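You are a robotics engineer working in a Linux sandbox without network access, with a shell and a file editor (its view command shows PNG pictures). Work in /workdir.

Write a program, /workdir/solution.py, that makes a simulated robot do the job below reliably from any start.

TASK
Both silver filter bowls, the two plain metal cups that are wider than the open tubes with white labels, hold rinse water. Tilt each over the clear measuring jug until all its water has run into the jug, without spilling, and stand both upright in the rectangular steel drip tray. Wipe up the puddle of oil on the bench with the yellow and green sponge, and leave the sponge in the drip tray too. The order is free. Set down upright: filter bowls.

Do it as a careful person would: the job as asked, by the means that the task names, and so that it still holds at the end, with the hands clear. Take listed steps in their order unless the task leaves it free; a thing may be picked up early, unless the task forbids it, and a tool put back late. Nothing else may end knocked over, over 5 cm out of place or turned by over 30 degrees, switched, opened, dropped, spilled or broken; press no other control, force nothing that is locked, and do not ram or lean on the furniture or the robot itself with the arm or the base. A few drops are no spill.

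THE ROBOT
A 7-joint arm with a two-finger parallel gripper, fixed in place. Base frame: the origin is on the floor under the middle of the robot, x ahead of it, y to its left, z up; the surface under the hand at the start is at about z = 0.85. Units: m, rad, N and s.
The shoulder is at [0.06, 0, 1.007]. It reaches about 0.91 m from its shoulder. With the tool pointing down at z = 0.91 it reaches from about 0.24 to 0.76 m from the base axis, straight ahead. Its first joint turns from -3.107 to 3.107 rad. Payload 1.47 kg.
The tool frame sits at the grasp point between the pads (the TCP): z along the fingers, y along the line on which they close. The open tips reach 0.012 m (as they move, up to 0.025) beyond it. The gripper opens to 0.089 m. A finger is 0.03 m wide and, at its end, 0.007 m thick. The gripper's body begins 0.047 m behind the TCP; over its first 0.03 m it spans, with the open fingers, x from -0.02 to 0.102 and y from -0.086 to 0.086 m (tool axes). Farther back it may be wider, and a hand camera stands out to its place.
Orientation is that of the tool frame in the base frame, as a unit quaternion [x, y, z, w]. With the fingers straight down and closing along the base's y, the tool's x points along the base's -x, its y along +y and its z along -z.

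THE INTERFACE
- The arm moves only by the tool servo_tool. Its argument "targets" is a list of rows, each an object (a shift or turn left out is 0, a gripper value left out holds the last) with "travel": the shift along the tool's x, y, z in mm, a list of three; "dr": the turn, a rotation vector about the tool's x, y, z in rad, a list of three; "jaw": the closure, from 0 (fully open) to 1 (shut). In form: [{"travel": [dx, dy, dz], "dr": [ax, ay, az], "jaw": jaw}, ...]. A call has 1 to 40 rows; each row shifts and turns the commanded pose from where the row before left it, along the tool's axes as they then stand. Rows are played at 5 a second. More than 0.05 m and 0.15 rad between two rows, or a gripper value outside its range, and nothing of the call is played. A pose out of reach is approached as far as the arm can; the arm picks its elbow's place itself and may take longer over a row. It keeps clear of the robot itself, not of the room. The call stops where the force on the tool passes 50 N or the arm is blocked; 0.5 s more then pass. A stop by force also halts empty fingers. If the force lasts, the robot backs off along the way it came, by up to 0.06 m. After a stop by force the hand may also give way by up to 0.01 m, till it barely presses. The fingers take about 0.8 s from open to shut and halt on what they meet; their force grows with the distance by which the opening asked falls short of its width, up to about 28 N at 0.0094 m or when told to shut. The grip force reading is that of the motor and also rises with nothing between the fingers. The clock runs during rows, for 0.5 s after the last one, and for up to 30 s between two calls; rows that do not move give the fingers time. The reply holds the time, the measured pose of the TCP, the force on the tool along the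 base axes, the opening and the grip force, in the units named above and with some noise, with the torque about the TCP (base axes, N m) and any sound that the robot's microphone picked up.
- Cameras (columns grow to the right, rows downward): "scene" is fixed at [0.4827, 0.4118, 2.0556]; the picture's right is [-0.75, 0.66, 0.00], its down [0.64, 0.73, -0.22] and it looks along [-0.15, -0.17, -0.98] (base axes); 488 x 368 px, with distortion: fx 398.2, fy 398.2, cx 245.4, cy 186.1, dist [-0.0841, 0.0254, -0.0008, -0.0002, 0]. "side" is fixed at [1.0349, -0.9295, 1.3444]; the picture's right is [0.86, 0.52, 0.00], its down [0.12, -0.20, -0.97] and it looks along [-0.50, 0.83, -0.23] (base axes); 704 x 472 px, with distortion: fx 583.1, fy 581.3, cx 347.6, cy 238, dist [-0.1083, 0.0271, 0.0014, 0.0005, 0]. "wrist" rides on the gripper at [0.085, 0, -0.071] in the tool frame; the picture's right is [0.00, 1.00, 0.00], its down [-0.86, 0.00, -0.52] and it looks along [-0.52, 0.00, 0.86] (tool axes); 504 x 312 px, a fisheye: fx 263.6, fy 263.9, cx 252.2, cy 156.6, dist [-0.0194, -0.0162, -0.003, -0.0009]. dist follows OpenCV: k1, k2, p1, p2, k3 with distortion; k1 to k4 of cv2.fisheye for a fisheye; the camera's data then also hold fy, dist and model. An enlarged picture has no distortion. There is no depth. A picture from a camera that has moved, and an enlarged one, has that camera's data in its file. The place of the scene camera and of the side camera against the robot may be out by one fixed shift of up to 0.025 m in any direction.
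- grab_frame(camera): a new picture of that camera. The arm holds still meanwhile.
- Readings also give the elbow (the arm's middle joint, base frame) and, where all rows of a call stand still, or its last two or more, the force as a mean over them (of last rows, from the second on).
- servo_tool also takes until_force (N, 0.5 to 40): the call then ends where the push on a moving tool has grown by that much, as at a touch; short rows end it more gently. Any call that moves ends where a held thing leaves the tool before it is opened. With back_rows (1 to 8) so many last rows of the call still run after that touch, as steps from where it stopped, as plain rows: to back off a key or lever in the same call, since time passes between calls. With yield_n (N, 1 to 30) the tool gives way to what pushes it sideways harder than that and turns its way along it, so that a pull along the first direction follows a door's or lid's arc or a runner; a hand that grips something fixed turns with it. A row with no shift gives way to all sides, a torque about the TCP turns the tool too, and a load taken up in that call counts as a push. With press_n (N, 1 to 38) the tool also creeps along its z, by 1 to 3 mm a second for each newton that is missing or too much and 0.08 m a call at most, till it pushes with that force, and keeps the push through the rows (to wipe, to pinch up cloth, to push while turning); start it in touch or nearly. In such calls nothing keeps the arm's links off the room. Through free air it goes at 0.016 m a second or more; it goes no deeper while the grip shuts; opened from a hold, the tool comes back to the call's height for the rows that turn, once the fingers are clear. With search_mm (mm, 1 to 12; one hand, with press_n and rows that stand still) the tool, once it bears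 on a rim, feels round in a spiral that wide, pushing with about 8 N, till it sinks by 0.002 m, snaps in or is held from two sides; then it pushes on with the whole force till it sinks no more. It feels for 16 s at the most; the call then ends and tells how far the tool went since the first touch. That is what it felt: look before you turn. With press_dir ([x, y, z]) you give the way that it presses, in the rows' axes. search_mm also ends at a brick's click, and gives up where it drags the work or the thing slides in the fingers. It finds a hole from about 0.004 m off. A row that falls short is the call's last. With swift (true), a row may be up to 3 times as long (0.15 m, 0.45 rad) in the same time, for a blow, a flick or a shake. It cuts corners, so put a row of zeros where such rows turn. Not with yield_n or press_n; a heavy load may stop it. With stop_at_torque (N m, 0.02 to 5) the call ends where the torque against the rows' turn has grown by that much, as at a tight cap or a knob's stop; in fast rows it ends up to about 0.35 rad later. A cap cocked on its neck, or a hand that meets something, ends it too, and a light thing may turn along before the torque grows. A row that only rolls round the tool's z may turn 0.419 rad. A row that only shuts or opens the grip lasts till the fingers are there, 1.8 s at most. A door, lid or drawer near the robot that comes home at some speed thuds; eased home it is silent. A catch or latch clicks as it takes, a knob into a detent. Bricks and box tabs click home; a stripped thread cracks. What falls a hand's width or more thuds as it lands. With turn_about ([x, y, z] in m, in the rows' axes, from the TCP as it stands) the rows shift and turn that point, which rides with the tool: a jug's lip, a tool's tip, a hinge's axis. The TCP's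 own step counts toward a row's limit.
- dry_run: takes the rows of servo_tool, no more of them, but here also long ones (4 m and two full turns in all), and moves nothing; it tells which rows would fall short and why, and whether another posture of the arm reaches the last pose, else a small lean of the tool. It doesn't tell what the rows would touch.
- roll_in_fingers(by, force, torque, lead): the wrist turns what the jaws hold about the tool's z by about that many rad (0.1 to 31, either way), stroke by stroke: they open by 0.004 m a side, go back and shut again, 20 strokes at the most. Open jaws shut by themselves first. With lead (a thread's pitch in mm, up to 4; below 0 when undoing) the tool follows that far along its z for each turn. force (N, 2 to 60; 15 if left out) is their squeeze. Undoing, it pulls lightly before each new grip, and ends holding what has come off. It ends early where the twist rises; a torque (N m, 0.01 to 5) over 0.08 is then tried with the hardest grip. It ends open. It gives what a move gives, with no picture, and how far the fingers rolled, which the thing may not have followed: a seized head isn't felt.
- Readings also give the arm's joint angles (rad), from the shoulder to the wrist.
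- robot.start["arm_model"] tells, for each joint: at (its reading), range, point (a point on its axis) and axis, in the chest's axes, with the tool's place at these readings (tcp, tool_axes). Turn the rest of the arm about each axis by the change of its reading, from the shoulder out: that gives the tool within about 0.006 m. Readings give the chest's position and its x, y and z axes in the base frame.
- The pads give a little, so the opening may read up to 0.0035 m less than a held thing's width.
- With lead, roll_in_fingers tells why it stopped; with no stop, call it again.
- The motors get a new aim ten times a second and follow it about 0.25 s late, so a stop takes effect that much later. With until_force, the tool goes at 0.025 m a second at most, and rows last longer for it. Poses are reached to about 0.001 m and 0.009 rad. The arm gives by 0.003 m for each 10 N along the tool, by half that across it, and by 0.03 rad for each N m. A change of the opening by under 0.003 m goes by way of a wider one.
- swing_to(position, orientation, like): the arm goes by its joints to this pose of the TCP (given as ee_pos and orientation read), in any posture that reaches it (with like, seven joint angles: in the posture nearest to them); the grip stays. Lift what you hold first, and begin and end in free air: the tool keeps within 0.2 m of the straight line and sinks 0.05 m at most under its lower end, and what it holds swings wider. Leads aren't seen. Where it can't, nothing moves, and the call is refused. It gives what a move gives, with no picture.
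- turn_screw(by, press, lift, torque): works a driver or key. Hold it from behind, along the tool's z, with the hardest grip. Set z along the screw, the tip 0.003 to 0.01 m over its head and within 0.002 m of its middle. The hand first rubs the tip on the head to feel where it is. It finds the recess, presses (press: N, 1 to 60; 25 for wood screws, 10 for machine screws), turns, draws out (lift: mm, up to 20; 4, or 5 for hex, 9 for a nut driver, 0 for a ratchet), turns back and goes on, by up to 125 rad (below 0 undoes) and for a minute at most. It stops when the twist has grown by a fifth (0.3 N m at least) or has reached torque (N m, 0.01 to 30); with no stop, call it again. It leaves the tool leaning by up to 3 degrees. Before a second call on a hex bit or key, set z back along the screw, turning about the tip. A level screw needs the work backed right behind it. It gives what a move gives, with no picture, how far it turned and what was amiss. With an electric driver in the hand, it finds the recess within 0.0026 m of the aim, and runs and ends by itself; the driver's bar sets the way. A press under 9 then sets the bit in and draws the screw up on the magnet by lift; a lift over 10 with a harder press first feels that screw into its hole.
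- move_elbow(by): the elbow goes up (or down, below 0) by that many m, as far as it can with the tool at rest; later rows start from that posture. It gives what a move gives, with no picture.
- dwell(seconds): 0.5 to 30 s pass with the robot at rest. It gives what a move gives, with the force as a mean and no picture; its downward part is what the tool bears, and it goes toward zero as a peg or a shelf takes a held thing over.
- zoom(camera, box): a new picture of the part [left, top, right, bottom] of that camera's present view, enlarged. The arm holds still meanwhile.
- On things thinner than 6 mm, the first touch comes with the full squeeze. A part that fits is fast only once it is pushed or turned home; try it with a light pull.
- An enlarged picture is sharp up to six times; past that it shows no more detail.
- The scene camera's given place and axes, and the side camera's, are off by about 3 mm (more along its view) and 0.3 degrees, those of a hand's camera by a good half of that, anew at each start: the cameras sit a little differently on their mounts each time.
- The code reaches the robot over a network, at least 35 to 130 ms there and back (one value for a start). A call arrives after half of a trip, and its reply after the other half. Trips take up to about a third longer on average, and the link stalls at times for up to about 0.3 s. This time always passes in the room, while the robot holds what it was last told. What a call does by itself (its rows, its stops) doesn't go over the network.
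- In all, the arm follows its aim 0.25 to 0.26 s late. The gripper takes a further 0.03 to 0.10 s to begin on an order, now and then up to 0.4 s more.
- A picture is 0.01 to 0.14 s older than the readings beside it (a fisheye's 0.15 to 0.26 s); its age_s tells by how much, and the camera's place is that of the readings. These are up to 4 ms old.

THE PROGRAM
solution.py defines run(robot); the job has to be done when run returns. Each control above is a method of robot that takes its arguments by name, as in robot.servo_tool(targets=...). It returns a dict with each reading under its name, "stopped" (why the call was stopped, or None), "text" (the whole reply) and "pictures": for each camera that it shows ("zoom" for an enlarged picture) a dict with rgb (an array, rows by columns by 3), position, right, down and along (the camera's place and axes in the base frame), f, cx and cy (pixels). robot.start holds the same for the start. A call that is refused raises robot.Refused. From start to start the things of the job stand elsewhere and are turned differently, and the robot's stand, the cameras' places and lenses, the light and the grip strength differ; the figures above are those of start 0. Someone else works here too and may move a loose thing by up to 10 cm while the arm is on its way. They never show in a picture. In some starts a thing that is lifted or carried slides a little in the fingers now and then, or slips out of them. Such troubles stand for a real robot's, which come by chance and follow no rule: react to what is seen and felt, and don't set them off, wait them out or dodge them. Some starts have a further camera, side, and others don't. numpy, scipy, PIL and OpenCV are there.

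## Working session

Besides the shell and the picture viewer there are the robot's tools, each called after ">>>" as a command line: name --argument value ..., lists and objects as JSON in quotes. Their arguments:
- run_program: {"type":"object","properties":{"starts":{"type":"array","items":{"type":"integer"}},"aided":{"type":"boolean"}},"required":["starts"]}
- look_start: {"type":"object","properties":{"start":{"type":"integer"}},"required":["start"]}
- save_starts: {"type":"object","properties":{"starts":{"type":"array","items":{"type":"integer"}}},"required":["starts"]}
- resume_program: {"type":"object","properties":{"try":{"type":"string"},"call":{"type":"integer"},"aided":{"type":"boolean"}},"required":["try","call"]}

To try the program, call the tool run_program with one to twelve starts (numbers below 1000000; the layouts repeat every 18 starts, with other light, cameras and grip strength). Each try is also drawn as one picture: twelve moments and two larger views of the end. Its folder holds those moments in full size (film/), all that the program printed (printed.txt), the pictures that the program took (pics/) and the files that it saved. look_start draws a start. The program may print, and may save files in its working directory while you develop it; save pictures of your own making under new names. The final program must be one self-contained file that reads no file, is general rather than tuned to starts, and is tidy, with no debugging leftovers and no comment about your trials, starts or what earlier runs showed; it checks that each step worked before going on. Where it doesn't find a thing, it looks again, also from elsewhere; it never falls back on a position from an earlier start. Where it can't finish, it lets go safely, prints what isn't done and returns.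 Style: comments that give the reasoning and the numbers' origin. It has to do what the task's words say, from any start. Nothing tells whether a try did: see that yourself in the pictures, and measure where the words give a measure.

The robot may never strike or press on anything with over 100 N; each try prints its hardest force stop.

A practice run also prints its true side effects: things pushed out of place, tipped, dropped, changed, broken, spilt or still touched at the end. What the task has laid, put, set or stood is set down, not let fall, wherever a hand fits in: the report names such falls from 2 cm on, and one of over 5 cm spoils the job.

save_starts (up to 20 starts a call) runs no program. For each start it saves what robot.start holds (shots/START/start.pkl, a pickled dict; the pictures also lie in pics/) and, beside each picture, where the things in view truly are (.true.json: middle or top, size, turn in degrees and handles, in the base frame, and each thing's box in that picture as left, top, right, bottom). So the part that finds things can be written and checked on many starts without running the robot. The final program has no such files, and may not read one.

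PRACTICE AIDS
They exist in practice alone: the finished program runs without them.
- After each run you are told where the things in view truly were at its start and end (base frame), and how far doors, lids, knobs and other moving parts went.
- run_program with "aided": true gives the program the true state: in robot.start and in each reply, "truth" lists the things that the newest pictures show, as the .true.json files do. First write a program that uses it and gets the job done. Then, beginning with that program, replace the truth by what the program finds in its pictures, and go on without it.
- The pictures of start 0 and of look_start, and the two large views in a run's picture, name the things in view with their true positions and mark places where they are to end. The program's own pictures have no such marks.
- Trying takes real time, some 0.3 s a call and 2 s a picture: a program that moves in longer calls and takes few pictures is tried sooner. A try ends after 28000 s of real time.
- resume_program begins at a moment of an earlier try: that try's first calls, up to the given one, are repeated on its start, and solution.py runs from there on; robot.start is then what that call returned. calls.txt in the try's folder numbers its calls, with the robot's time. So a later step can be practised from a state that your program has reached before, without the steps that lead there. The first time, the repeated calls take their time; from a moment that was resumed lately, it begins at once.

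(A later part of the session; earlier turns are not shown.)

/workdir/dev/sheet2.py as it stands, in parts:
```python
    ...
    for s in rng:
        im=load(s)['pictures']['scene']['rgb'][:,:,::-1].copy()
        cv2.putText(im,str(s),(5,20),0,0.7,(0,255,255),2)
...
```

View /workdir/dev/scene_a.png

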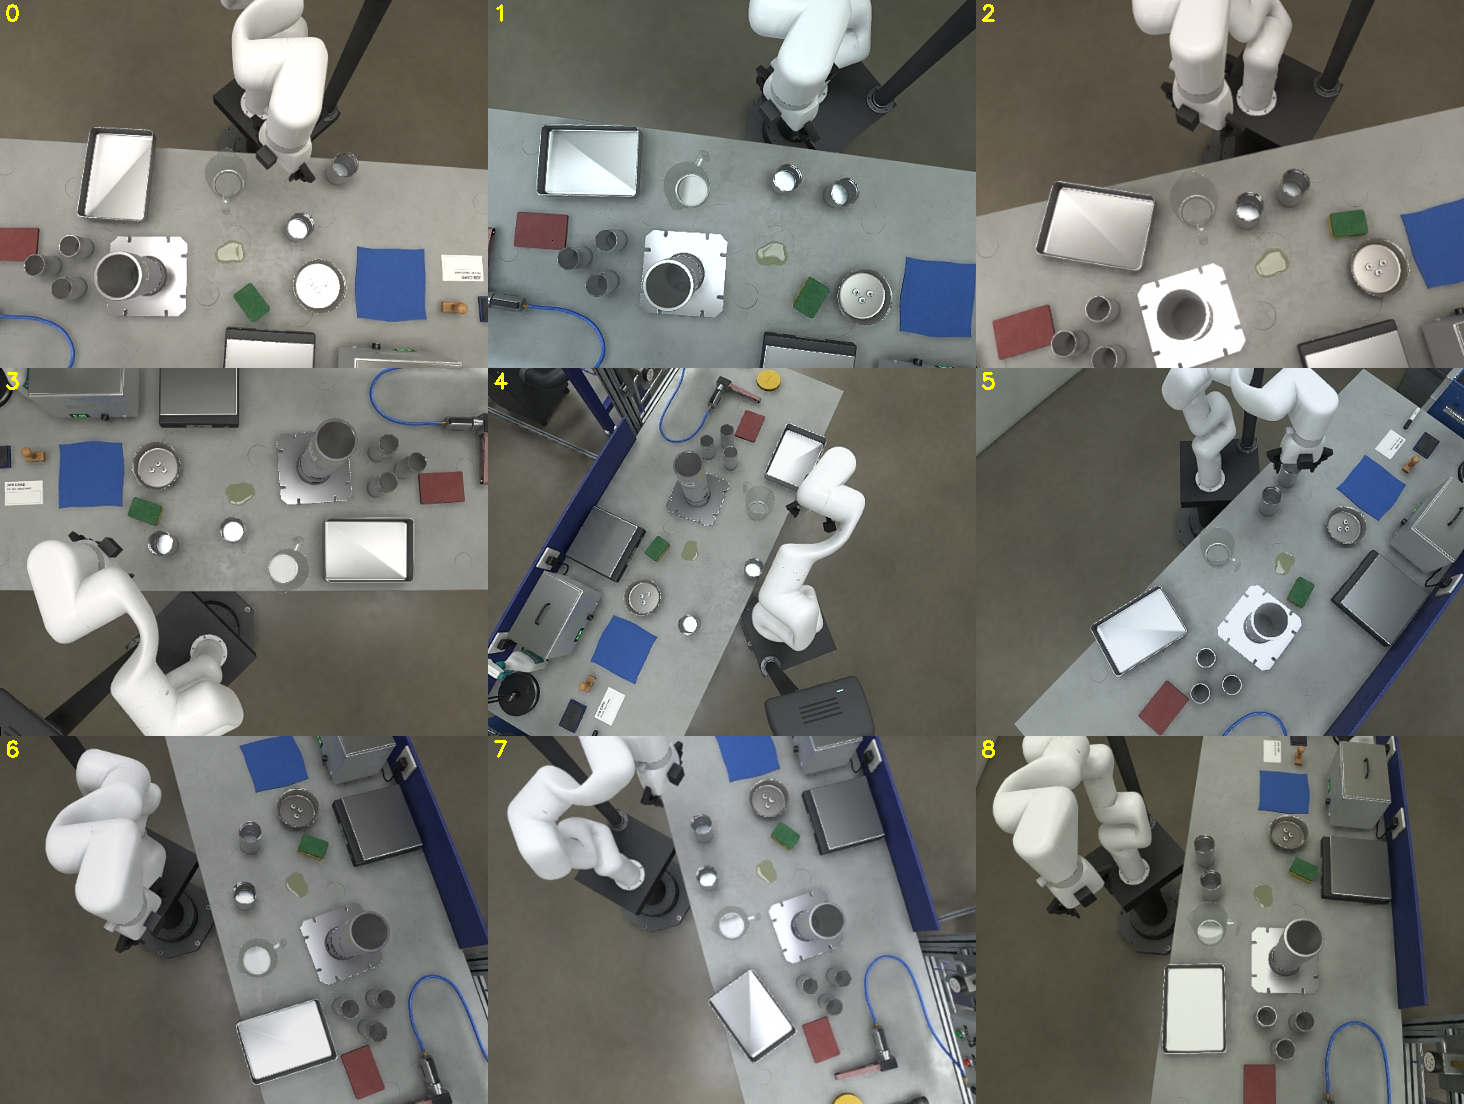

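View /workdir/dev/scene_b.png

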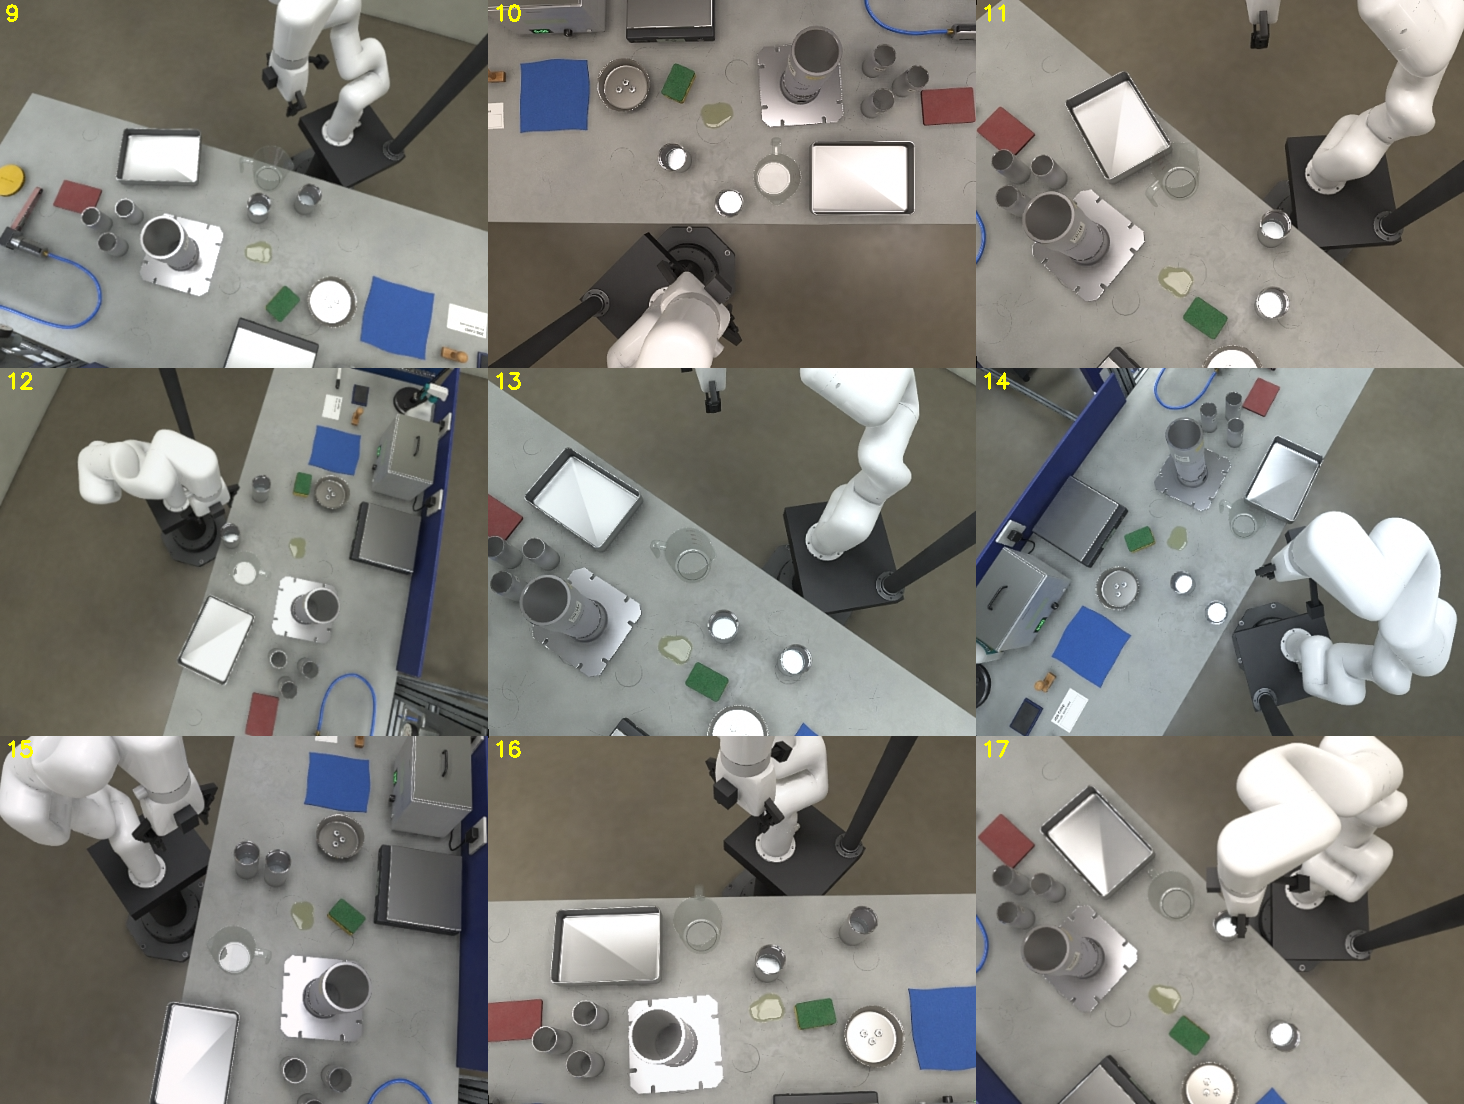

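```bash
cd /workdir; cat > dev/common.py <<'E'
import pickle, numpy as np, cv2, json, sys, os
def load(s): return pickle.load(open(f'/workdir/shots/{s}/start.pkl','rb'))
def truth(s):
    out=[];seen=set()
    for c in ['scene','wrist','side']:
        f=f'/workdir/shots/{s}/pics/000_{c}.true.json'
        if not os.path.exists(f): continue
        for t in json.load(open(f))['things']:
            k=(t['name'],tuple(t.get('centre',t.get('top'))))
            if k in seen: continue
            seen.add(k); out.append(t)
    return out
def project(p,P):
    P=np.asarray(P,float)-np.asarray(p['position'])
    x=P@np.asarray(p['right']);y=P@np.asarray(p['down']);z=P@np.asarray(p['along'])
    m=p.get('model');d=p.get('dist')
    if m=='fisheye':
        r=np.hypot(x,y)+1e-12;th=np.arctan2(r,z);t2=th*th
        td=th*(1+t2*(d[0]+t2*(d[1]+t2*(d[2]+t2*d[3]))))
        a=x/r*td;b=y/r*td
    else:
        a=x/z;b=y/z
        if d is not None and m=='radial':
            r2=a*a+b*b;k=1+r2*(d[0]+r2*(d[1]+r2*d[4]))
            a,b=a*k+2*d[2]*a*b+d[3]*(r2+2*a*a),b*k+d[2]*(r2+2*b*b)+2*d[3]*a*b
    return np.stack([p['f']*a+p['cx'],p.get('fy',p['f'])*b+p['cy']],-1)
def loadpic(path):
    p=json.load(open(path.replace('.png','.json')));p['rgb']=cv2.imread(path)[:,:,::-1].copy()
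    for k in('position','right','down','along'):p[k]=np.array(p[k])
    return p
E
cat > dev/sheet3.py <<'E'
from common import *
res=0.0025
xs=np.arange(1.1,-0.15,-res); ys=np.arange(0.8,-0.5,-res)
X,Y=np.meshgrid(xs,ys,indexing='ij')
for name,rng in (('a',range(0,9)),('b',range(9,18))):
    ims=[]
    for s in rng:
        p=load(s)['pictures']['scene']
        uv=project(p,np.stack([X,Y,0.85+0*X],-1)).astype(np.float32)
        im=cv2.remap(p['rgb'][:,:,::-1].copy(),uv[...,0],uv[...,1],cv2.INTER_CUBIC)
        px=lambda x,y:(int((0.8-y)/res),int((1.1-x)/res))
        for g in np.arange(-0.4,1.1,0.2):
            cv2.line(im,px(g,-1),px(g,1),(0,90,90),1);cv2.line(im,px(-1,g),px(2,g),(0,90,90),1)
        cv2.circle(im,px(0.06,0),5,(0,0,255),-1)
        for t in truth(s):
            c=t.get('centre',t.get('top'))
            cv2.circle(im,px(c[0],c[1]),{'filter bowl':14,'measuring jug':24}.get(t['name'],3),(255,0,255),1)
        cv2.putText(im,str(s),(5,20),0,0.7,(0,255,255),2)
        ims.append(im)
    cv2.imwrite(f'/workdir/dev/top_{name}.png',np.vstack([np.hstack(ims[i:i+3]) for i in (0,3,6)]))
ims=[load(s)['pictures']['side']['rgb'][:,:,::-1] for s in (1,3,5,7,8,10)]
cv2.imwrite('/workdir/dev/side.png',np.vstack([np.hstack(ims[i:i+2]) for i in (0,2,4)]))
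E
cd dev; python3 sheet3.py
```

```text
(no output)
```

View /workdir/dev/top_a.png

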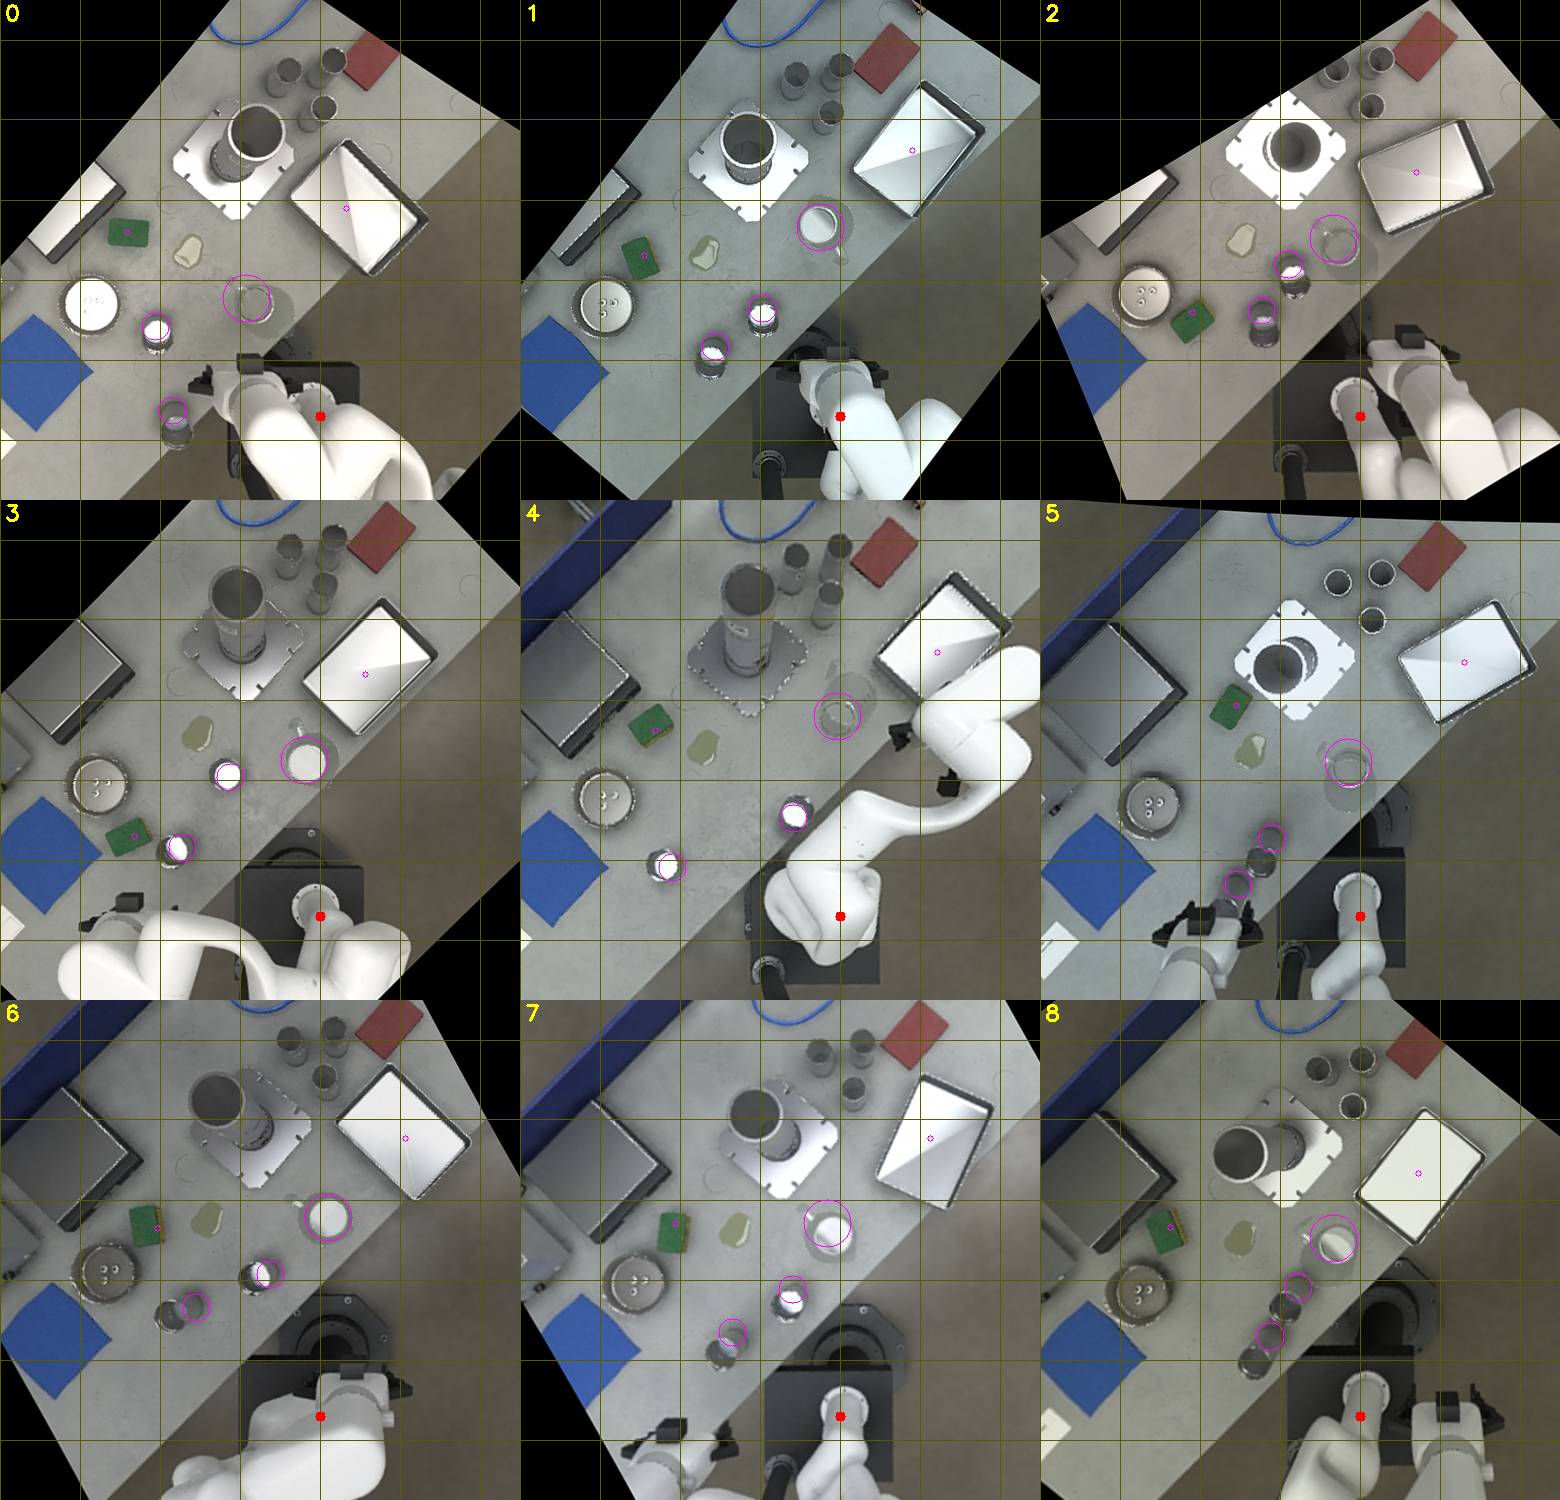

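View /workdir/dev/side.png

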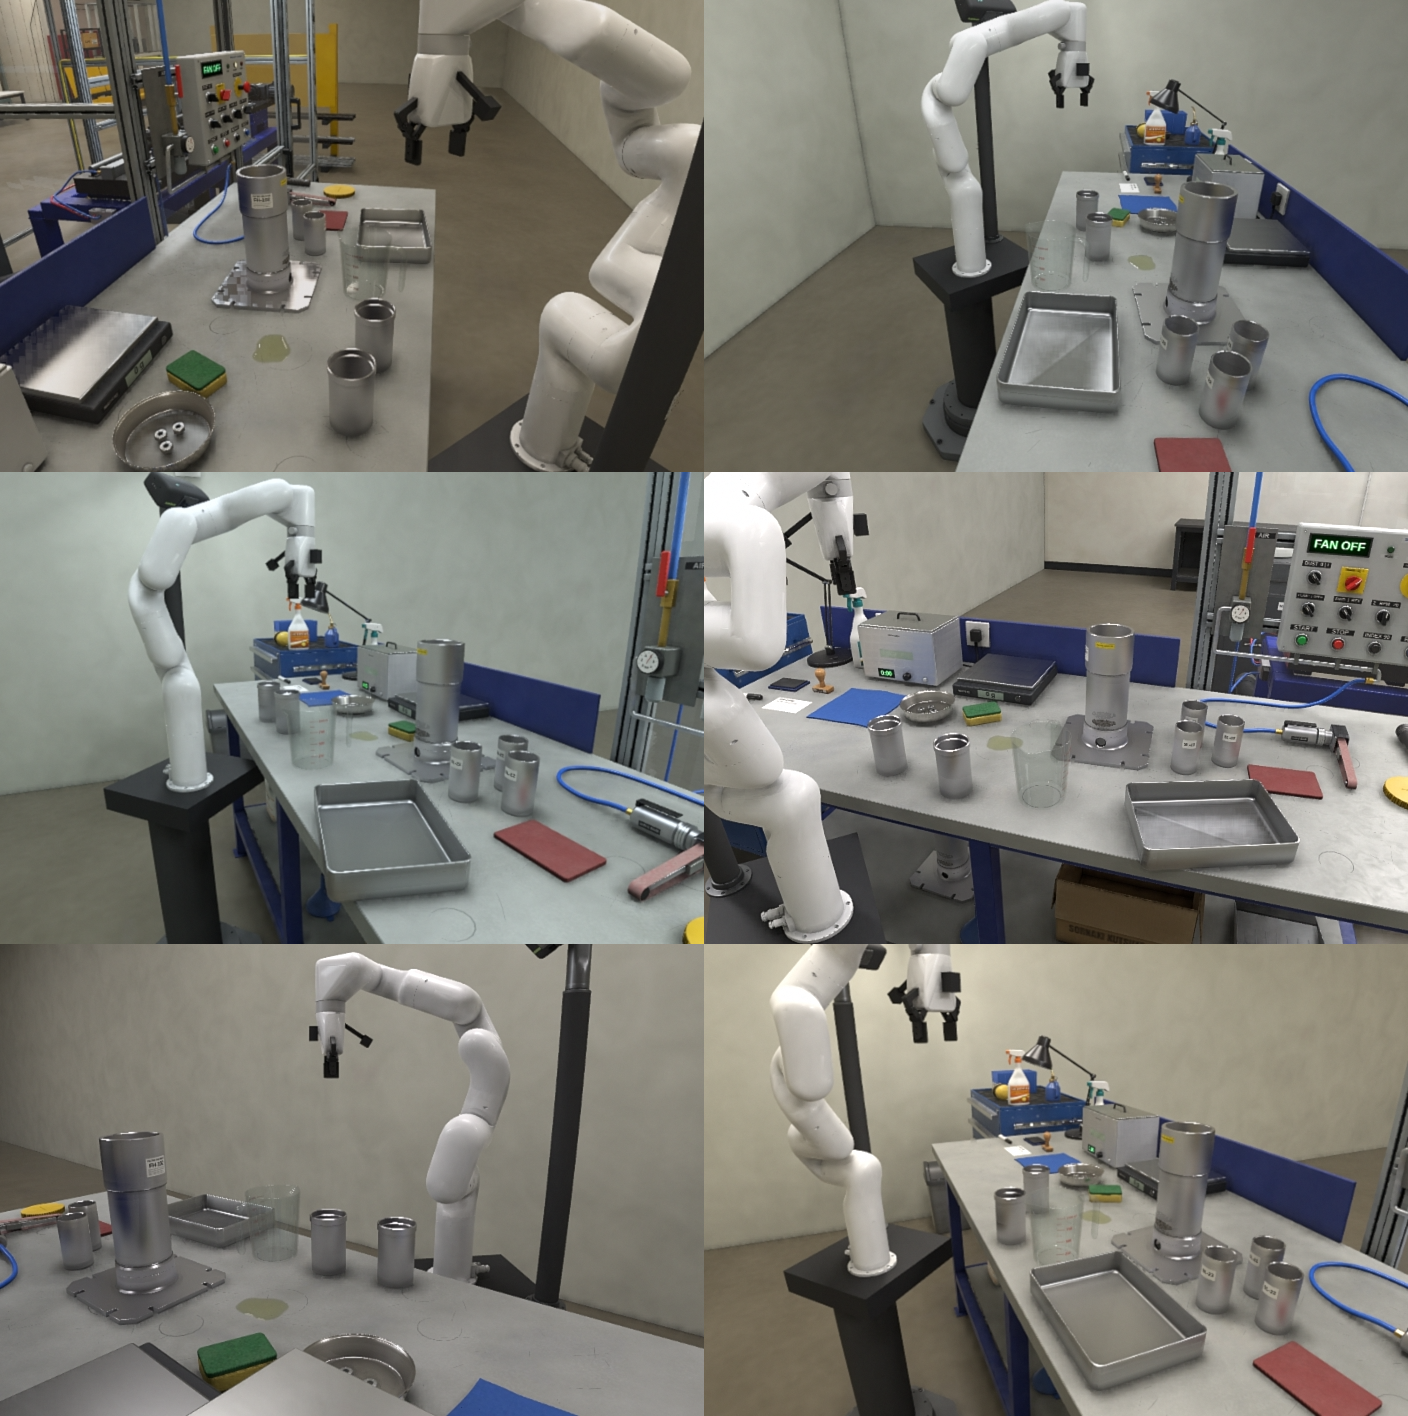

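```bash
cd /workdir; cat > solution.py <<'E'
import numpy as np, time, os, sys
from scipy.spatial.transform import Rotation as Rot
def show(r):
    print({k:v for k,v in r.items() if k not in('pictures','text','arm_model')}); print(r['text'])
    for c,p in r.get('pictures',{}).items(): print(c,{a:(b if a!='rgb' else b.shape) for a,b in p.items()})
    print('-----')
def run(robot):
    print(os.getcwd(), os.cpu_count(), os.path.exists('/workdir/dev'), [a for a in dir(robot) if not a.startswith('_')])
    show(robot.start)
    show(robot.servo_tool(targets=[{"travel":[-20,-20,0]}]*3))
    show(robot.zoom(camera='scene',box=[190,130,370,265]))
    show(robot.zoom(camera='scene',box=[190,150,270,210]))
    show(robot.zoom(camera='wrist',box=[120,20,400,200]))
    show(robot.grab_frame(camera='wrist'))
    show(robot.dwell(seconds=3))
    show(robot.dry_run(targets=[{"travel":[-600,0,300]}]))
    show(robot.dry_run(targets=[{"travel":[0,0,100],"dr":[0,0.7,0]},{"travel":[0,0,100],"dr":[0,0.7,0]}]))
    show(robot.swing_to(position=[0.4,0.2,1.25],orientation=[1,0,0,0]))
    show(robot.grab_frame(camera='wrist'))
    show(robot.move_elbow(by=0.05))
    show(robot.zoom(camera='side',box=[260,0,400,160]))
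E
```

```text
(no output)
```

>>> run_program --starts '[0]' --aided true

```text
start 0: the program ran to its end; ended at 10 s after 12 calls; force stops 0; side effects: sponge was laid on the spill, not wiped over it; picture: runs/002_start0/film.png
truly, at the start (base frame, m): filter bowl middle [0.285, 0.412, 0.91], turned 42.0 degrees; measuring jug middle [0.354, 0.184, 0.922], turned 48.0 degrees; drip tray top [0.578, -0.066, 0.854], turned 45.0 degrees; filter bowl middle [0.073, 0.368, 0.91], turned -14.0 degrees; sponge middle [0.52, 0.481, 0.866]
truly, at the end (base frame, m): filter bowl middle [0.285, 0.412, 0.91], turned 42.0 degrees; measuring jug middle [0.354, 0.184, 0.922], turned 48.0 degrees; drip tray top [0.578, -0.066, 0.854], turned 45.0 degrees; filter bowl middle [0.073, 0.368, 0.91], turned -14.0 degrees; sponge middle [0.52, 0.481, 0.866]; filter housing middle [0.7, 0.227, 0.995], turned -41.0 degrees
.91], 'size': [0.074, 0.072, 0.12], 'yaw': 42.0, 'tilt': 0, 'foot_top_z': [0.85, 0.97]}, {'name': 'measuring jug', 'centre': [0.354, 0.184, 0.922], 'size': [0.173, 0.12, 0.145], 'yaw': 48.0, 'tilt': 0, 'foot_top_z': [0.85, 0.995], 'handles': [[0.408, 0.244, 0.93]]}, {'name': 'drip tray', 'top': [0.578, -0.066, 0.854], 'size': [0.274, 0.194], 'yaw': 45.0}, {'name': 'filter bowl', 'centre': [0.073, 0.368, 0.91], 'size': [0.074, 0.072, 0.12], 'yaw': -14.0, 'tilt': 0, 'foot_top_z': [0.85, 0.97]}, {'name': 'sponge', 'centre': [0.52, 0.481, 0.866], 'corners': [[0.553, 0.524, 0.879], [0.494, 0.528, 0.867], [0.487, 0.439, 0.853], [0.547, 0.434, 0.867]], 'top_z': 0.882}, {'name': 'filter housing', 'centre': [0.7, 0.227, 0.995], 'size': [0.228, 0.228, 0.29], 'yaw': -41.0, 'tilt': 0, 'foot_top_z': [0.85, 1.14]}]}
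clock: 10.1
ee_pos: [0.3994, 0.2, 1.2504]
orientation: [1.0, 0.001, 0.002, 0.001]
force: [-0.5, 0.2, -0.1]
wrist_torque: [-0.01, 0.0, 0.01]
opening: 0.0885
grip_force: 0.0
joint angles: [0.48, -0.096, 0.051, 1.306, 0.002, 1.93, 0.529]
elbow: [0.0811, 0.0129, 1.3022]
out of reach, approached as far as the arm can: row 1
chest position: [-0.0, -0.0, 1.007]
chest axes: [[1.0, 0.0, 0.0], [0.0, 1.0, 0.0], [0.0, 0.0, 1.0]]
-----
{'stopped': None, '2.86 times; it has an f, cx and cy of its own': '', 'truth': [{'name': 'filter bowl', 'centre': [0.285, 0.412, 0.91], 'size': [0.074, 0.072, 0.12], 'yaw': 42.0, 'tilt': 0, 'foot_top_z': [0.85, 0.97]}, {'name': 'measuring jug', 'centre': [0.354, 0.184, 0.922], 'size': [0.173, 0.12, 0.145], 'yaw': 48.0, 'tilt': 0, 'foot_top_z': [0.85, 0.995], 'handles': [[0.408, 0.244, 0.93]]}, {'name': 'drip tray', 'top': [0.578, -0.066, 0.854], 'size': [0.274, 0.194], 'yaw': 45.0}, {'name': 'filter bowl', 'centre': [0.073, 0.368, 0.91], 'size': [0.074, 0.072, 0.12], 'yaw': -14.0, 'tilt': 0, 'foot_top_z': [0.85, 0.97]}, {'name': 'sponge', 'centre': [0.52, 0.481, 0.866], 'corners': [[0.553, 0.524, 0.879], [0.494, 0.528, 0.867], [0.487, 0.439, 0.853], [0.547, 0.434, 0.867]], 'top_z': 0.882}, {'name': 'filter housing', 'centre': [0.7, 0.227, 0.995], 'size': [0.228, 0.228, 0.29], 'yaw': -41.0, 'tilt': 0, 'foot_top_z': [0.85, 1.14]}]}
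2.86 times; it has an f, cx and cy of its own
zoom {'position': array([ 1.0349, -0.9295,  1.3444]), 'right': array([0.8557, 0.5176, 0.    ]), 'down': array([ 0.1179, -0.195 , -0.9737]), 'along': array([-0.5039,  0.8331, -0.2279]), 'f': 1665.7, 'cx': 403.6, 'cy': 697.5, 'age_s': 0.082, 'rgb': (474, 704, 3)}
-----
```

```bash
cd /workdir; ls runs runs/002_start0 runs/002_start0/pics; cat runs/002_start0/calls.txt; sed -e "s/'truth': \[.*\]}/TRUTH/" runs/002_start0/printed.txt | cut -c1-700 | grep -v '^chest\|^wrist_torque\|^grip_force\|^opening' | head -120
```

```text
runs:
002_start0

runs/002_start0:
calls.txt
film
film.png
pics
printed.txt
solution.py

runs/002_start0/pics:
000_scene.json
000_scene.png
000_side.json
000_side.png
000_wrist.json
000_wrist.png
002_zoom.json
002_zoom.png
003_zoom.json
003_zoom.png
004_zoom.json
004_zoom.png
005_wrist.json
005_wrist.png
011_wrist.json
011_wrist.png
014_zoom.json
014_zoom.png
1 1.2 s servo_tool
2 1.2 s zoom
3 1.3 s zoom
4 1.4 s zoom
5 1.4 s grab_frame
6 5.0 s dwell
7 5.1 s dry_run
8 5.1 s dry_run
9 9.2 s swing_to
10 9.2 s grab_frame
11 10.1 s move_elbow
12 10.2 s zoom
/workdir/runs/002_start0 2 True ['Refused', 'start']
{'stopped': None, 'clock': 0.0, 'ee_pos': [0.2751, 0.2786, 1.246], 'orientation': [0.0, 1.0, 0.0, 0.0], 'force': [-0.4, 1.3, -1.0], 'wrist_torque': [0.0, -0.02, -0.03], 'opening': 0.0885, 'grip_force': 0.1, 'joint angles': [0.902, -0.244, 0.009, 1.47, 0.002, 1.916, -2.231], 'elbow': [0.0482, -0.0176, 1.3045], 'chest position': [-0.0, -0.0, 1.007], 'chest axes': [[1.0, 0.0004, 0.0], [-0.0004, 1.0, 0.0], [0.0, 0.0, 1.0]], TRUTH
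clock: 0.0
ee_pos: [0.2751, 0.2786, 1.246]
orientation: [0.0, 1.0, 0.0, 0.0]
force: [-0.4, 1.3, -1.0]
joint angles: [0.902, -0.244, 0.009, 1.47, 0.002, 1.916, -2.231]
elbow: [0.0482, -0.0176, 1.3045]
scene {'position': array([0.4827, 0.4118, 2.0556]), 'right': array([-0.7532,  0.6578,  0.    ]), 'down': array([ 0.6415,  0.7344, -0.2216]), 'along': array([-0.1458, -0.1669, -0.9751]), 'f': 398.2, 'cx': 245.4, 'cy': 186.1, 'fy': 398.2, 'dist': array([-0.0841,  0.0254, -0.0008, -0.0002,  0.    ]), 'model': 'radial', 'age_s': 0.06, 'rgb': (368, 488, 3)}
wrist {'position': array([0.1909, 0.2782, 1.3166]), 'right': array([-4.e-04,  1.e+00, -5.e-04]), 'down': array([8.561e-01, 6.000e-04, 5.168e-01]), 'along': array([ 5.168e-01, -3.000e-04, -8.561e-01]), 'f': 263.6, 'cx': 252.2, 'cy': 156.6, 'fy': 263.9, 'dist': array([-0.0194, -0.0162, -0.003 , -0.0009]), 'model': 'fisheye', 'age_s': 0.231, 'rgb': (312, 504, 3)}
side {'position': array([ 1.0349, -0.9295,  1.3444]), 'right': array([0.8557, 0.5176, 0.    ]), 'down': array([ 0.1179, -0.195 , -0.9737]), 'along': array([-0.5039,  0.8331, -0.2279]), 'f': 583.1, 'cx': 347.6, 'cy': 238.0, 'fy': 581.3, 'dist': array([-0.1083,  0.0271,  0.0014,  0.0005,  0.    ]), 'model': 'radial', 'age_s': 0.063, 'rgb': (472, 704, 3)}
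-----
{'stopped': None, 'clock': 1.2, 'ee_pos': [0.3359, 0.2187, 1.2462], 'orientation': [0.0, 1.0, 0.001, -0.001], 'force': [-0.5, 0.2, 0.7], 'wrist_torque': [0.01, 0.01, 0.01], 'opening': 0.0885, 'grip_force': 0.1, 'joint angles': [0.833, -0.246, -0.122, 1.47, -0.03, 1.918, -2.44], 'elbow': [0.052, -0.0207, 1.3068], "joints allow a turn about the tool's z of": [5.585, -0.698], 'chest position': [-0.0, -0.0, 1.007], 'chest axes': [[1.0, 0.0, 0.0], [0.0, 1.0, 0.0], [0.0, 0.0, 1.0]], TRUTH
clock: 1.2
ee_pos: [0.3359, 0.2187, 1.2462]
orientation: [0.0, 1.0, 0.001, -0.001]
force: [-0.5, 0.2, 0.7]
joint angles: [0.833, -0.246, -0.122, 1.47, -0.03, 1.918, -2.44]
elbow: [0.052, -0.0207, 1.3068]
joints allow a turn about the tool's z of: [5.585, -0.698]
-----
{'stopped': None, '2.69 times; it has an f, cx and cy of its own': '', TRUTH
2.69 times; it has an f, cx and cy of its own
zoom {'position': array([0.4827, 0.4118, 2.0556]), 'right': array([-0.7532,  0.6578,  0.    ]), 'down': array([ 0.6415,  0.7344, -0.2216]), 'along': array([-0.1458, -0.1669, -0.9751]), 'f': 1069.2, 'cx': 149.4, 'cy': 154.9, 'age_s': 0.093, 'rgb': (372, 488, 3)}
-----
{'stopped': None, '6.09 times; it has an f, cx and cy of its own': '', TRUTH
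6.09 times; it has an f, cx and cy of its own
zoom {'position': array([0.4827, 0.4118, 2.0556]), 'right': array([-0.7532,  0.6578,  0.    ]), 'down': array([ 0.6415,  0.7344, -0.2216]), 'along': array([-0.1458, -0.1669, -0.9751]), 'f': 2426.0, 'cx': 338.1, 'cy': 223.2, 'age_s': 0.097, 'rgb': (372, 488, 3)}
-----
{'stopped': None, '1.42 times; it has an f, cx and cy of its own': '', TRUTH
1.42 times; it has an f, cx and cy of its own
zoom {'position': array([0.2515, 0.2184, 1.3167]), 'right': array([-2.e-04,  1.e+00, -0.e+00]), 'down': array([8.564e-01, 2.000e-04, 5.164e-01]), 'along': array([ 5.164e-01,  1.000e-04, -8.564e-01]), 'f': 373.7, 'cx': 233.6, 'cy': 341.3, 'age_s': 0.238, 'rgb': (504, 504, 3)}
-----
{'stopped': None, 'taken': '', TRUTH
taken
wrist {'position': array([0.2514, 0.2184, 1.3167]), 'right': array([-3.e-04,  1.e+00, -2.e-04]), 'down': array([8.563e-01, 4.000e-04, 5.165e-01]), 'along': array([ 0.5165,  0.    , -0.8563]), 'f': 263.6, 'cx': 252.2, 'cy': 156.6, 'fy': 263.9, 'dist': array([-0.0194, -0.0162, -0.003 , -0.0009]), 'model': 'fisheye', 'age_s': 0.241, 'rgb': (312, 504, 3)}
-----
{'stopped': None, 'clock': 5.0, 'ee_pos': [0.3356, 0.2191, 1.2462], 'orientation': [0.0, 1.0, 0.0, 0.0], 'force': [-0.8, -0.7, -0.8], 'mean force': [0.05, 0.12, -0.06], 'wrist_torque': [0.02, 0.01, -0.02], 'opening': 0.0885, 'grip_force': 0.1, 'joint angles': [0.833, -0.246, -0.122, 1.47, -0.031, 1.916, -2.438], 'elbow': [0.052, -0.0207, 1.3068], 'chest position': [-0.0, -0.0, 1.007], 'chest axes': [[1.0, 0.0, 0.0], [0.0, 1.0, 0.0], [0.0, 0.0, 1.0]], TRUTH
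clock: 5.0
ee_pos: [0.3356, 0.2191, 1.2462]
orientation: [0.0, 1.0, 0.0, 0.0]
force: [-0.8, -0.7, -0.8]
mean force: [0.05, 0.12, -0.06]
joint angles: [0.833, -0.246, -0.122, 1.47, -0.031, 1.916, -2.438]
elbow: [0.052, -0.0207, 1.3068]
-----
{'stopped': None, 'would fall short': 'row 1 (row 1: the arm is stretched; short by 0.306 m and 0.0 rad; no clear posture reaches the last pose from here)', TRUTH
would fall short: row 1 (row 1: the arm is stretched; short by 0.306 m and 0.0 rad; no clear posture reaches the last pose from here)
-----
{'stopped': None, 'every row is in reach': '', TRUTH
every row is in reach
-----
{'stopped': None, 'clock': 9.2, 'ee_pos': [0.3994, 0.2, 1.2504], 'orientation': [1.0, 0.0, 0.002, 0.001], 'force': [0.0, -0.1, -0.2], 'wrist_torque': [0.02, -0.03, -0.02], 'opening': 0.0885, 'grip_force': 0.0, 'joint angles': [0.478, -0.094, 0.051, 1.306, 0.002, 1.93, 0.529], 'elbow': [0.0811, 0.0129, 1.3022], 'chest position': [-0.0, -0.0, 1.007], 'chest axes': [[1.0, 0.0, 0.0], [0.0, 1.0, 0.0], [0.0, 0.0, 1.0]], TRUTH
clock: 9.2
ee_pos: [0.3994, 0.2, 1.2504]
orientation: [1.0, 0.0, 0.002, 0.001]
force: [0.0, -0.1, -0.2]
joint angles: [0.478, -0.094, 0.051, 1.306, 0.002, 1.93, 0.529]
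elbow: [0.0811, 0.0129, 1.3022]
-----
{'stopped': None, 'taken': '', TRUTH
taken
wrist {'position': array([0.4849, 0.1997, 1.3214]), 'right': array([ 2.0e-04, -1.0e+00,  3.3e-03]), 'down': array([-0.8575,  0.0016,  0.5145]), 'along': array([-0.5145, -0.003 , -0.8575]), 'f': 263.6, 'cx': 252.2, 'cy': 156.6, 'fy': 263.9, 'dist': array([-0.0194, -0.0162, -0.003 , -0.0009]), 'model': 'fisheye', 'age_s': 0.24, 'rgb': (312, 504, 3)}
-----
{'stopped': None, 'clock': 10.1, 'ee_pos': [0.3994, 0.2, 1.2504], 'orientation': [1.0, 0.001, 0.002, 0.001], 'force': [-0.5, 0.2, -0.1], 'wrist_torque': [-0.01, 0.0, 0.01], 'opening': 0.0885, 'grip_force': 0.0, 'joint angles': [0.48, -0.096, 0.051, 1.306, 0.002, 1.93, 0.529], 'elbow': [0.0811, 0.0129, 1.3022], 'out of reach, approached as far as the arm can': 'row 1', 'chest position': [-0.0, -0.0, 1.007], 'chest axes': [[1.0, 0.0, 0.0], [0.0, 1.0, 0.0], [0.0, 0.0, 1.0]], TRUTH
clock: 10.1
ee_pos: [0.3994, 0.2, 1.2504]
orientation: [1.0, 0.001, 0.002, 0.001]
force: [-0.5, 0.2, -0.1]
joint angles: [0.48, -0.096, 0.051, 1.306, 0.002, 1.93, 0.529]
elbow: [0.0811, 0.0129, 1.3022]
out of reach, approached as far as the arm can: row 1
-----
{'stopped': None, '2.86 times; it has an f, cx and cy of its own': '', TRUTH
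2.86 times; it has an f, cx and cy of its own
zoom {'position': array([ 1.0349, -0.9295,  1.3444]), 'right': array([0.8557, 0.5176, 0.    ]), 'down': array([ 0.1179, -0.195 , -0.9737]), 'along': array([-0.5039,  0.8331, -0.2279]), 'f': 1665.7, 'cx': 403.6, 'cy': 697.5, 'age_s': 0.082, 'rgb': (474, 704, 3)}
-----
```

```bash
cd /workdir; cat > dev/mont.py <<'E'
import sys,cv2,numpy as np,os
# usage: mont.py out cols scale files...
out,cols,scale=sys.argv[1],int(sys.argv[2]),float(sys.argv[3])
ims=[]
for f in sys.argv[4:]:
    im=cv2.imread(f); im=cv2.resize(im,None,fx=scale,fy=scale,interpolation=cv2.INTER_AREA if scale<1 else cv2.INTER_CUBIC)
    cv2.putText(im,os.path.basename(f)[:-4],(3,12),0,0.4,(0,255,255),1); ims.append(im)
H=max(i.shape[0] for i in ims);W=max(i.shape[1] for i in ims)
rows=(len(ims)+cols-1)//cols
M=np.zeros((rows*H,cols*W,3),np.uint8)
for k,i in enumerate(ims): M[k//cols*H:k//cols*H+i.shape[0],k%cols*W:k%cols*W+i.shape[1]]=i
cv2.imwrite(out,M)
E
cd runs/002_start0/pics; python3 /workdir/dev/mont.py /workdir/dev/m.png 3 1 002_zoom.png 003_zoom.png 004_zoom.png 005_wrist.png 011_wrist.png 014_zoom.png
```

```text
(no output)
```

View /workdir/dev/m.png

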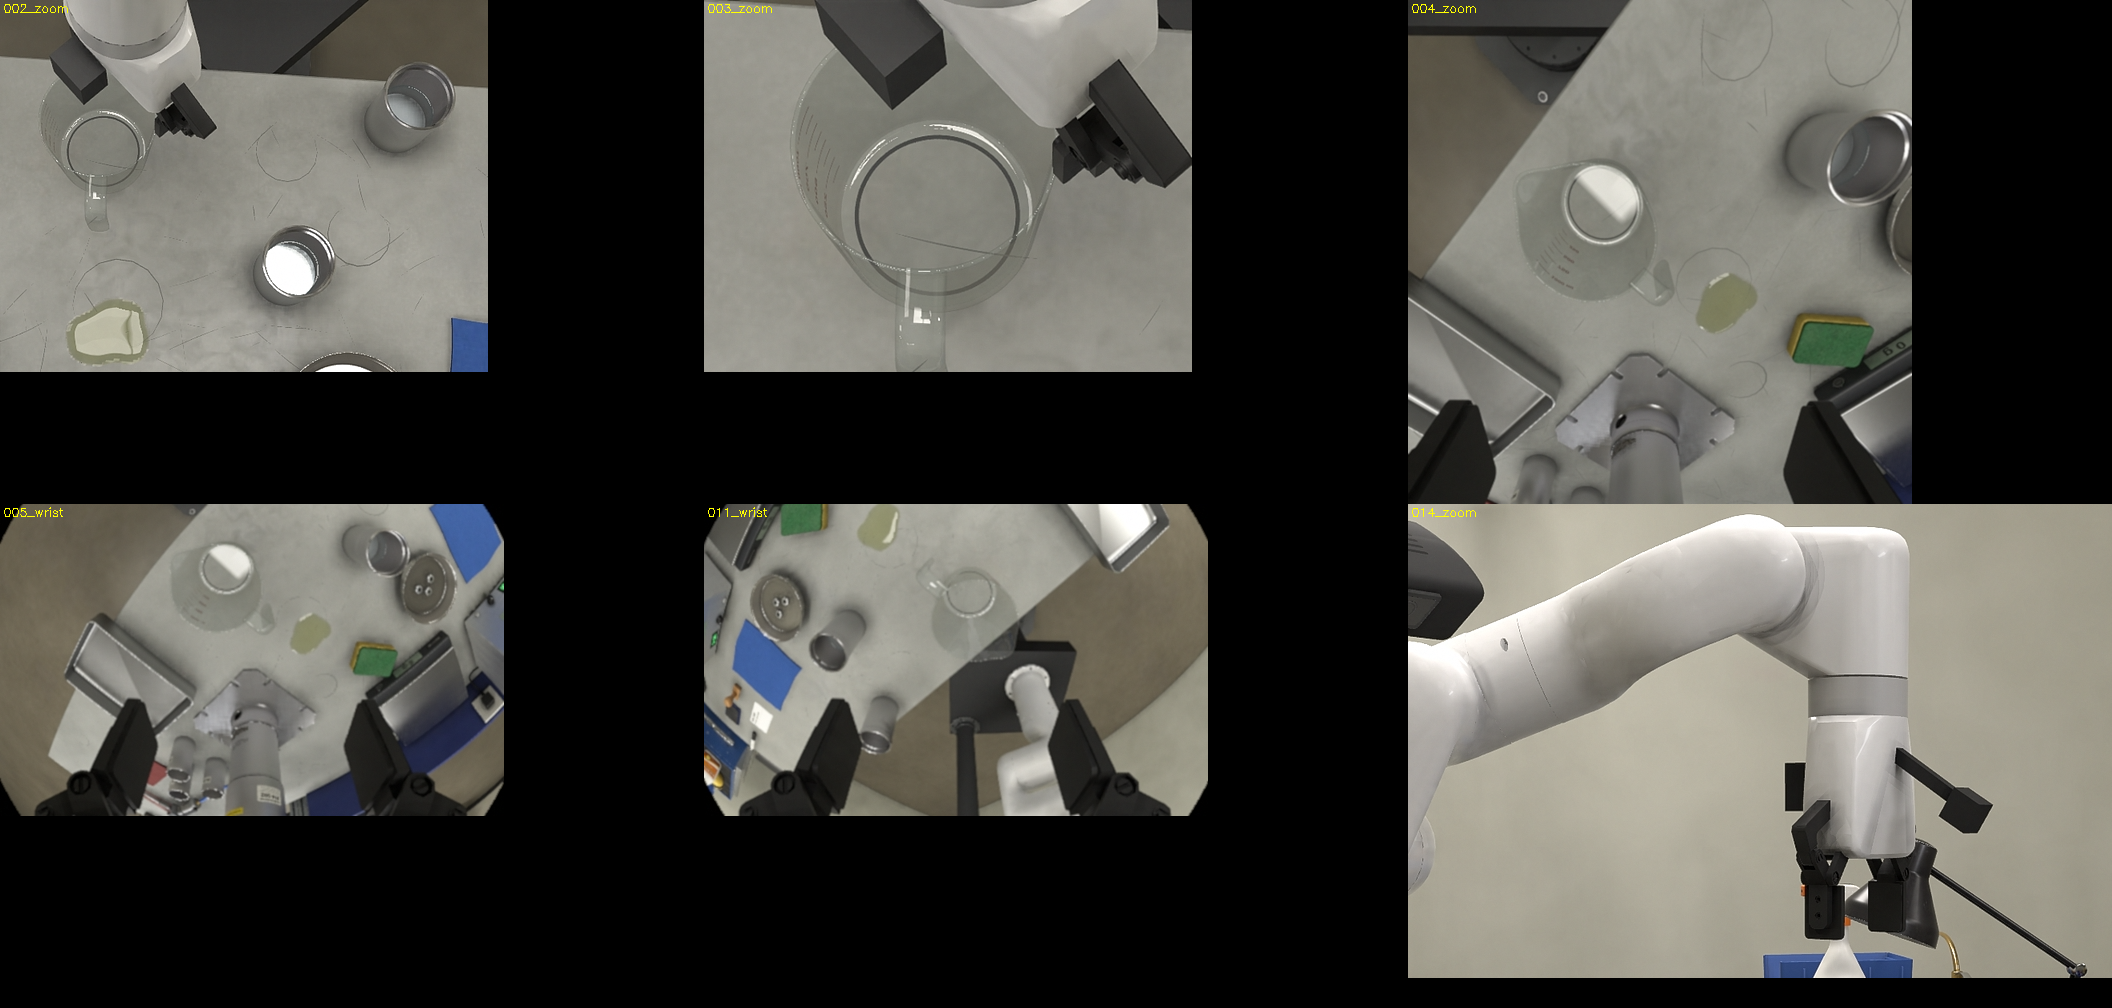

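```bash
cd /workdir; cat > dev/mlib.py <<'E'
import numpy as np
from scipy.spatial.transform import Rotation as Rot
UP=np.array([0,0,1.])
def tool(az,el,cam=1):
    """tool z points toward azimuth az, el below the horizontal; cam=1: camera on the forward/upper side"""
    p=np.array([np.cos(az),np.sin(az),0]);z=np.cos(el)*p-np.sin(el)*UP;x=cam*(np.sin(el)*p+np.cos(el)*UP)
    return np.stack([x,np.cross(z,x),z],1)
class Hand:
    def __init__(s,robot):
        s.robot=robot;s.note(robot.start)
    def note(s,r):
        if 'ee_pos' in r:
            s.p=np.array(r['ee_pos']);s.R=Rot.from_quat(r['orientation']).as_matrix();s.q=np.array(r['joint angles']);s.last=r
        if 'truth' in r: s.truth=r['truth']
        return r
    def rows(s,poses,step=0.03,turn=0.12):
        out=[];p,R=s.p,s.R
        for p1,R1 in poses:
            p1=np.asarray(p1,float)
            w=Rot.from_matrix(R.T@R1).as_rotvec()
            n=max(1,int(np.ceil(max(np.linalg.norm(p1-p)/step,np.linalg.norm(w)/turn))))
            d=(p1-p)/n
            for i in range(n):
                out.append({'travel':(R.T@d*1000).tolist(),'dr':(w/n).tolist()})
                R=R@Rot.from_rotvec(w/n).as_matrix()
            p=p1
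        return out
    def go(s,poses,step=0.03,turn=0.12,jaw=None,**k):
        rows=s.rows(poses,step,turn)
        if jaw is not None: rows[0]['jaw']=jaw
        for i in range(0,len(rows),40):
            r=s.note(s.robot.servo_tool(targets=rows[i:i+40],**k))
            s.log('go')
            if r['stopped']: break
        return r
    def jaw(s,j,n=1):
        r=s.note(s.robot.servo_tool(targets=[{'jaw':j}]*n));s.log('jaw');return r
    def swing(s,p,R,like=None):
        k={} if like is None else {'like':list(map(float,like))}
        r=s.note(s.robot.swing_to(position=list(map(float,p)),orientation=Rot.from_matrix(R).as_quat().tolist(),**k));s.log('swing');return r
    def dwell(s,t):
        r=s.note(s.robot.dwell(seconds=t));s.log('dwell');return r
    def log(s,w):
        r=s.last
        skip=('pictures','text','truth','chest position','chest axes','elbow','orientation',"joints allow a turn about the tool's z of")
        print(w,' '.join(f'{k[:9] if len(k)<16 else k}={v}' for k,v in r.items() if k not in skip and v is not None))
    def zoom_at(s,cam,P,rad):
        import common
        p=s.robot.start['pictures'][cam];u,v=common.project(p,P);h=p['f']*rad/np.linalg.norm(np.array(P)-p['position'])
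        H,W=p['rgb'].shape[:2]
        return s.note(s.robot.zoom(camera=cam,box=[int(max(0,u-h*W/H)),int(max(0,v-h)),int(min(W,u+h*W/H)),int(min(H,v+h))]))['pictures']['zoom']
E
cat > solution.py <<'E'
import sys; sys.path.insert(0,'/workdir/dev')
from mlib import *
def run(robot):
    h=Hand(robot)
    for t in h.truth:
        h.zoom_at('side',t.get('centre',t.get('top')),0.11 if t['name']!='sponge' else 0.07)
    h.zoom_at('side',[0.69,0.18,1.0],0.2)
    c=robot.start['pictures']['side']['position']
    P=np.array([0.4,0.2,1.15]);az=np.arctan2(P[1]-c[1],P[0]-c[0])
    h.swing(P,tool(az+np.pi/2,np.pi/2))
    h.zoom_at('side',P+[0,0,0.1],0.14)
    h.go([(P,tool(az,np.pi/2))])
    h.zoom_at('side',P+[0,0,0.1],0.14)
    h.jaw(0.2);h.zoom_at('side',P+[0,0,0.1],0.14)
    h.jaw(0.4);h.zoom_at('side',P+[0,0,0.1],0.14)
    h.jaw(1);h.zoom_at('side',P+[0,0,0.1],0.14)
E
```

```text
(no output)
```

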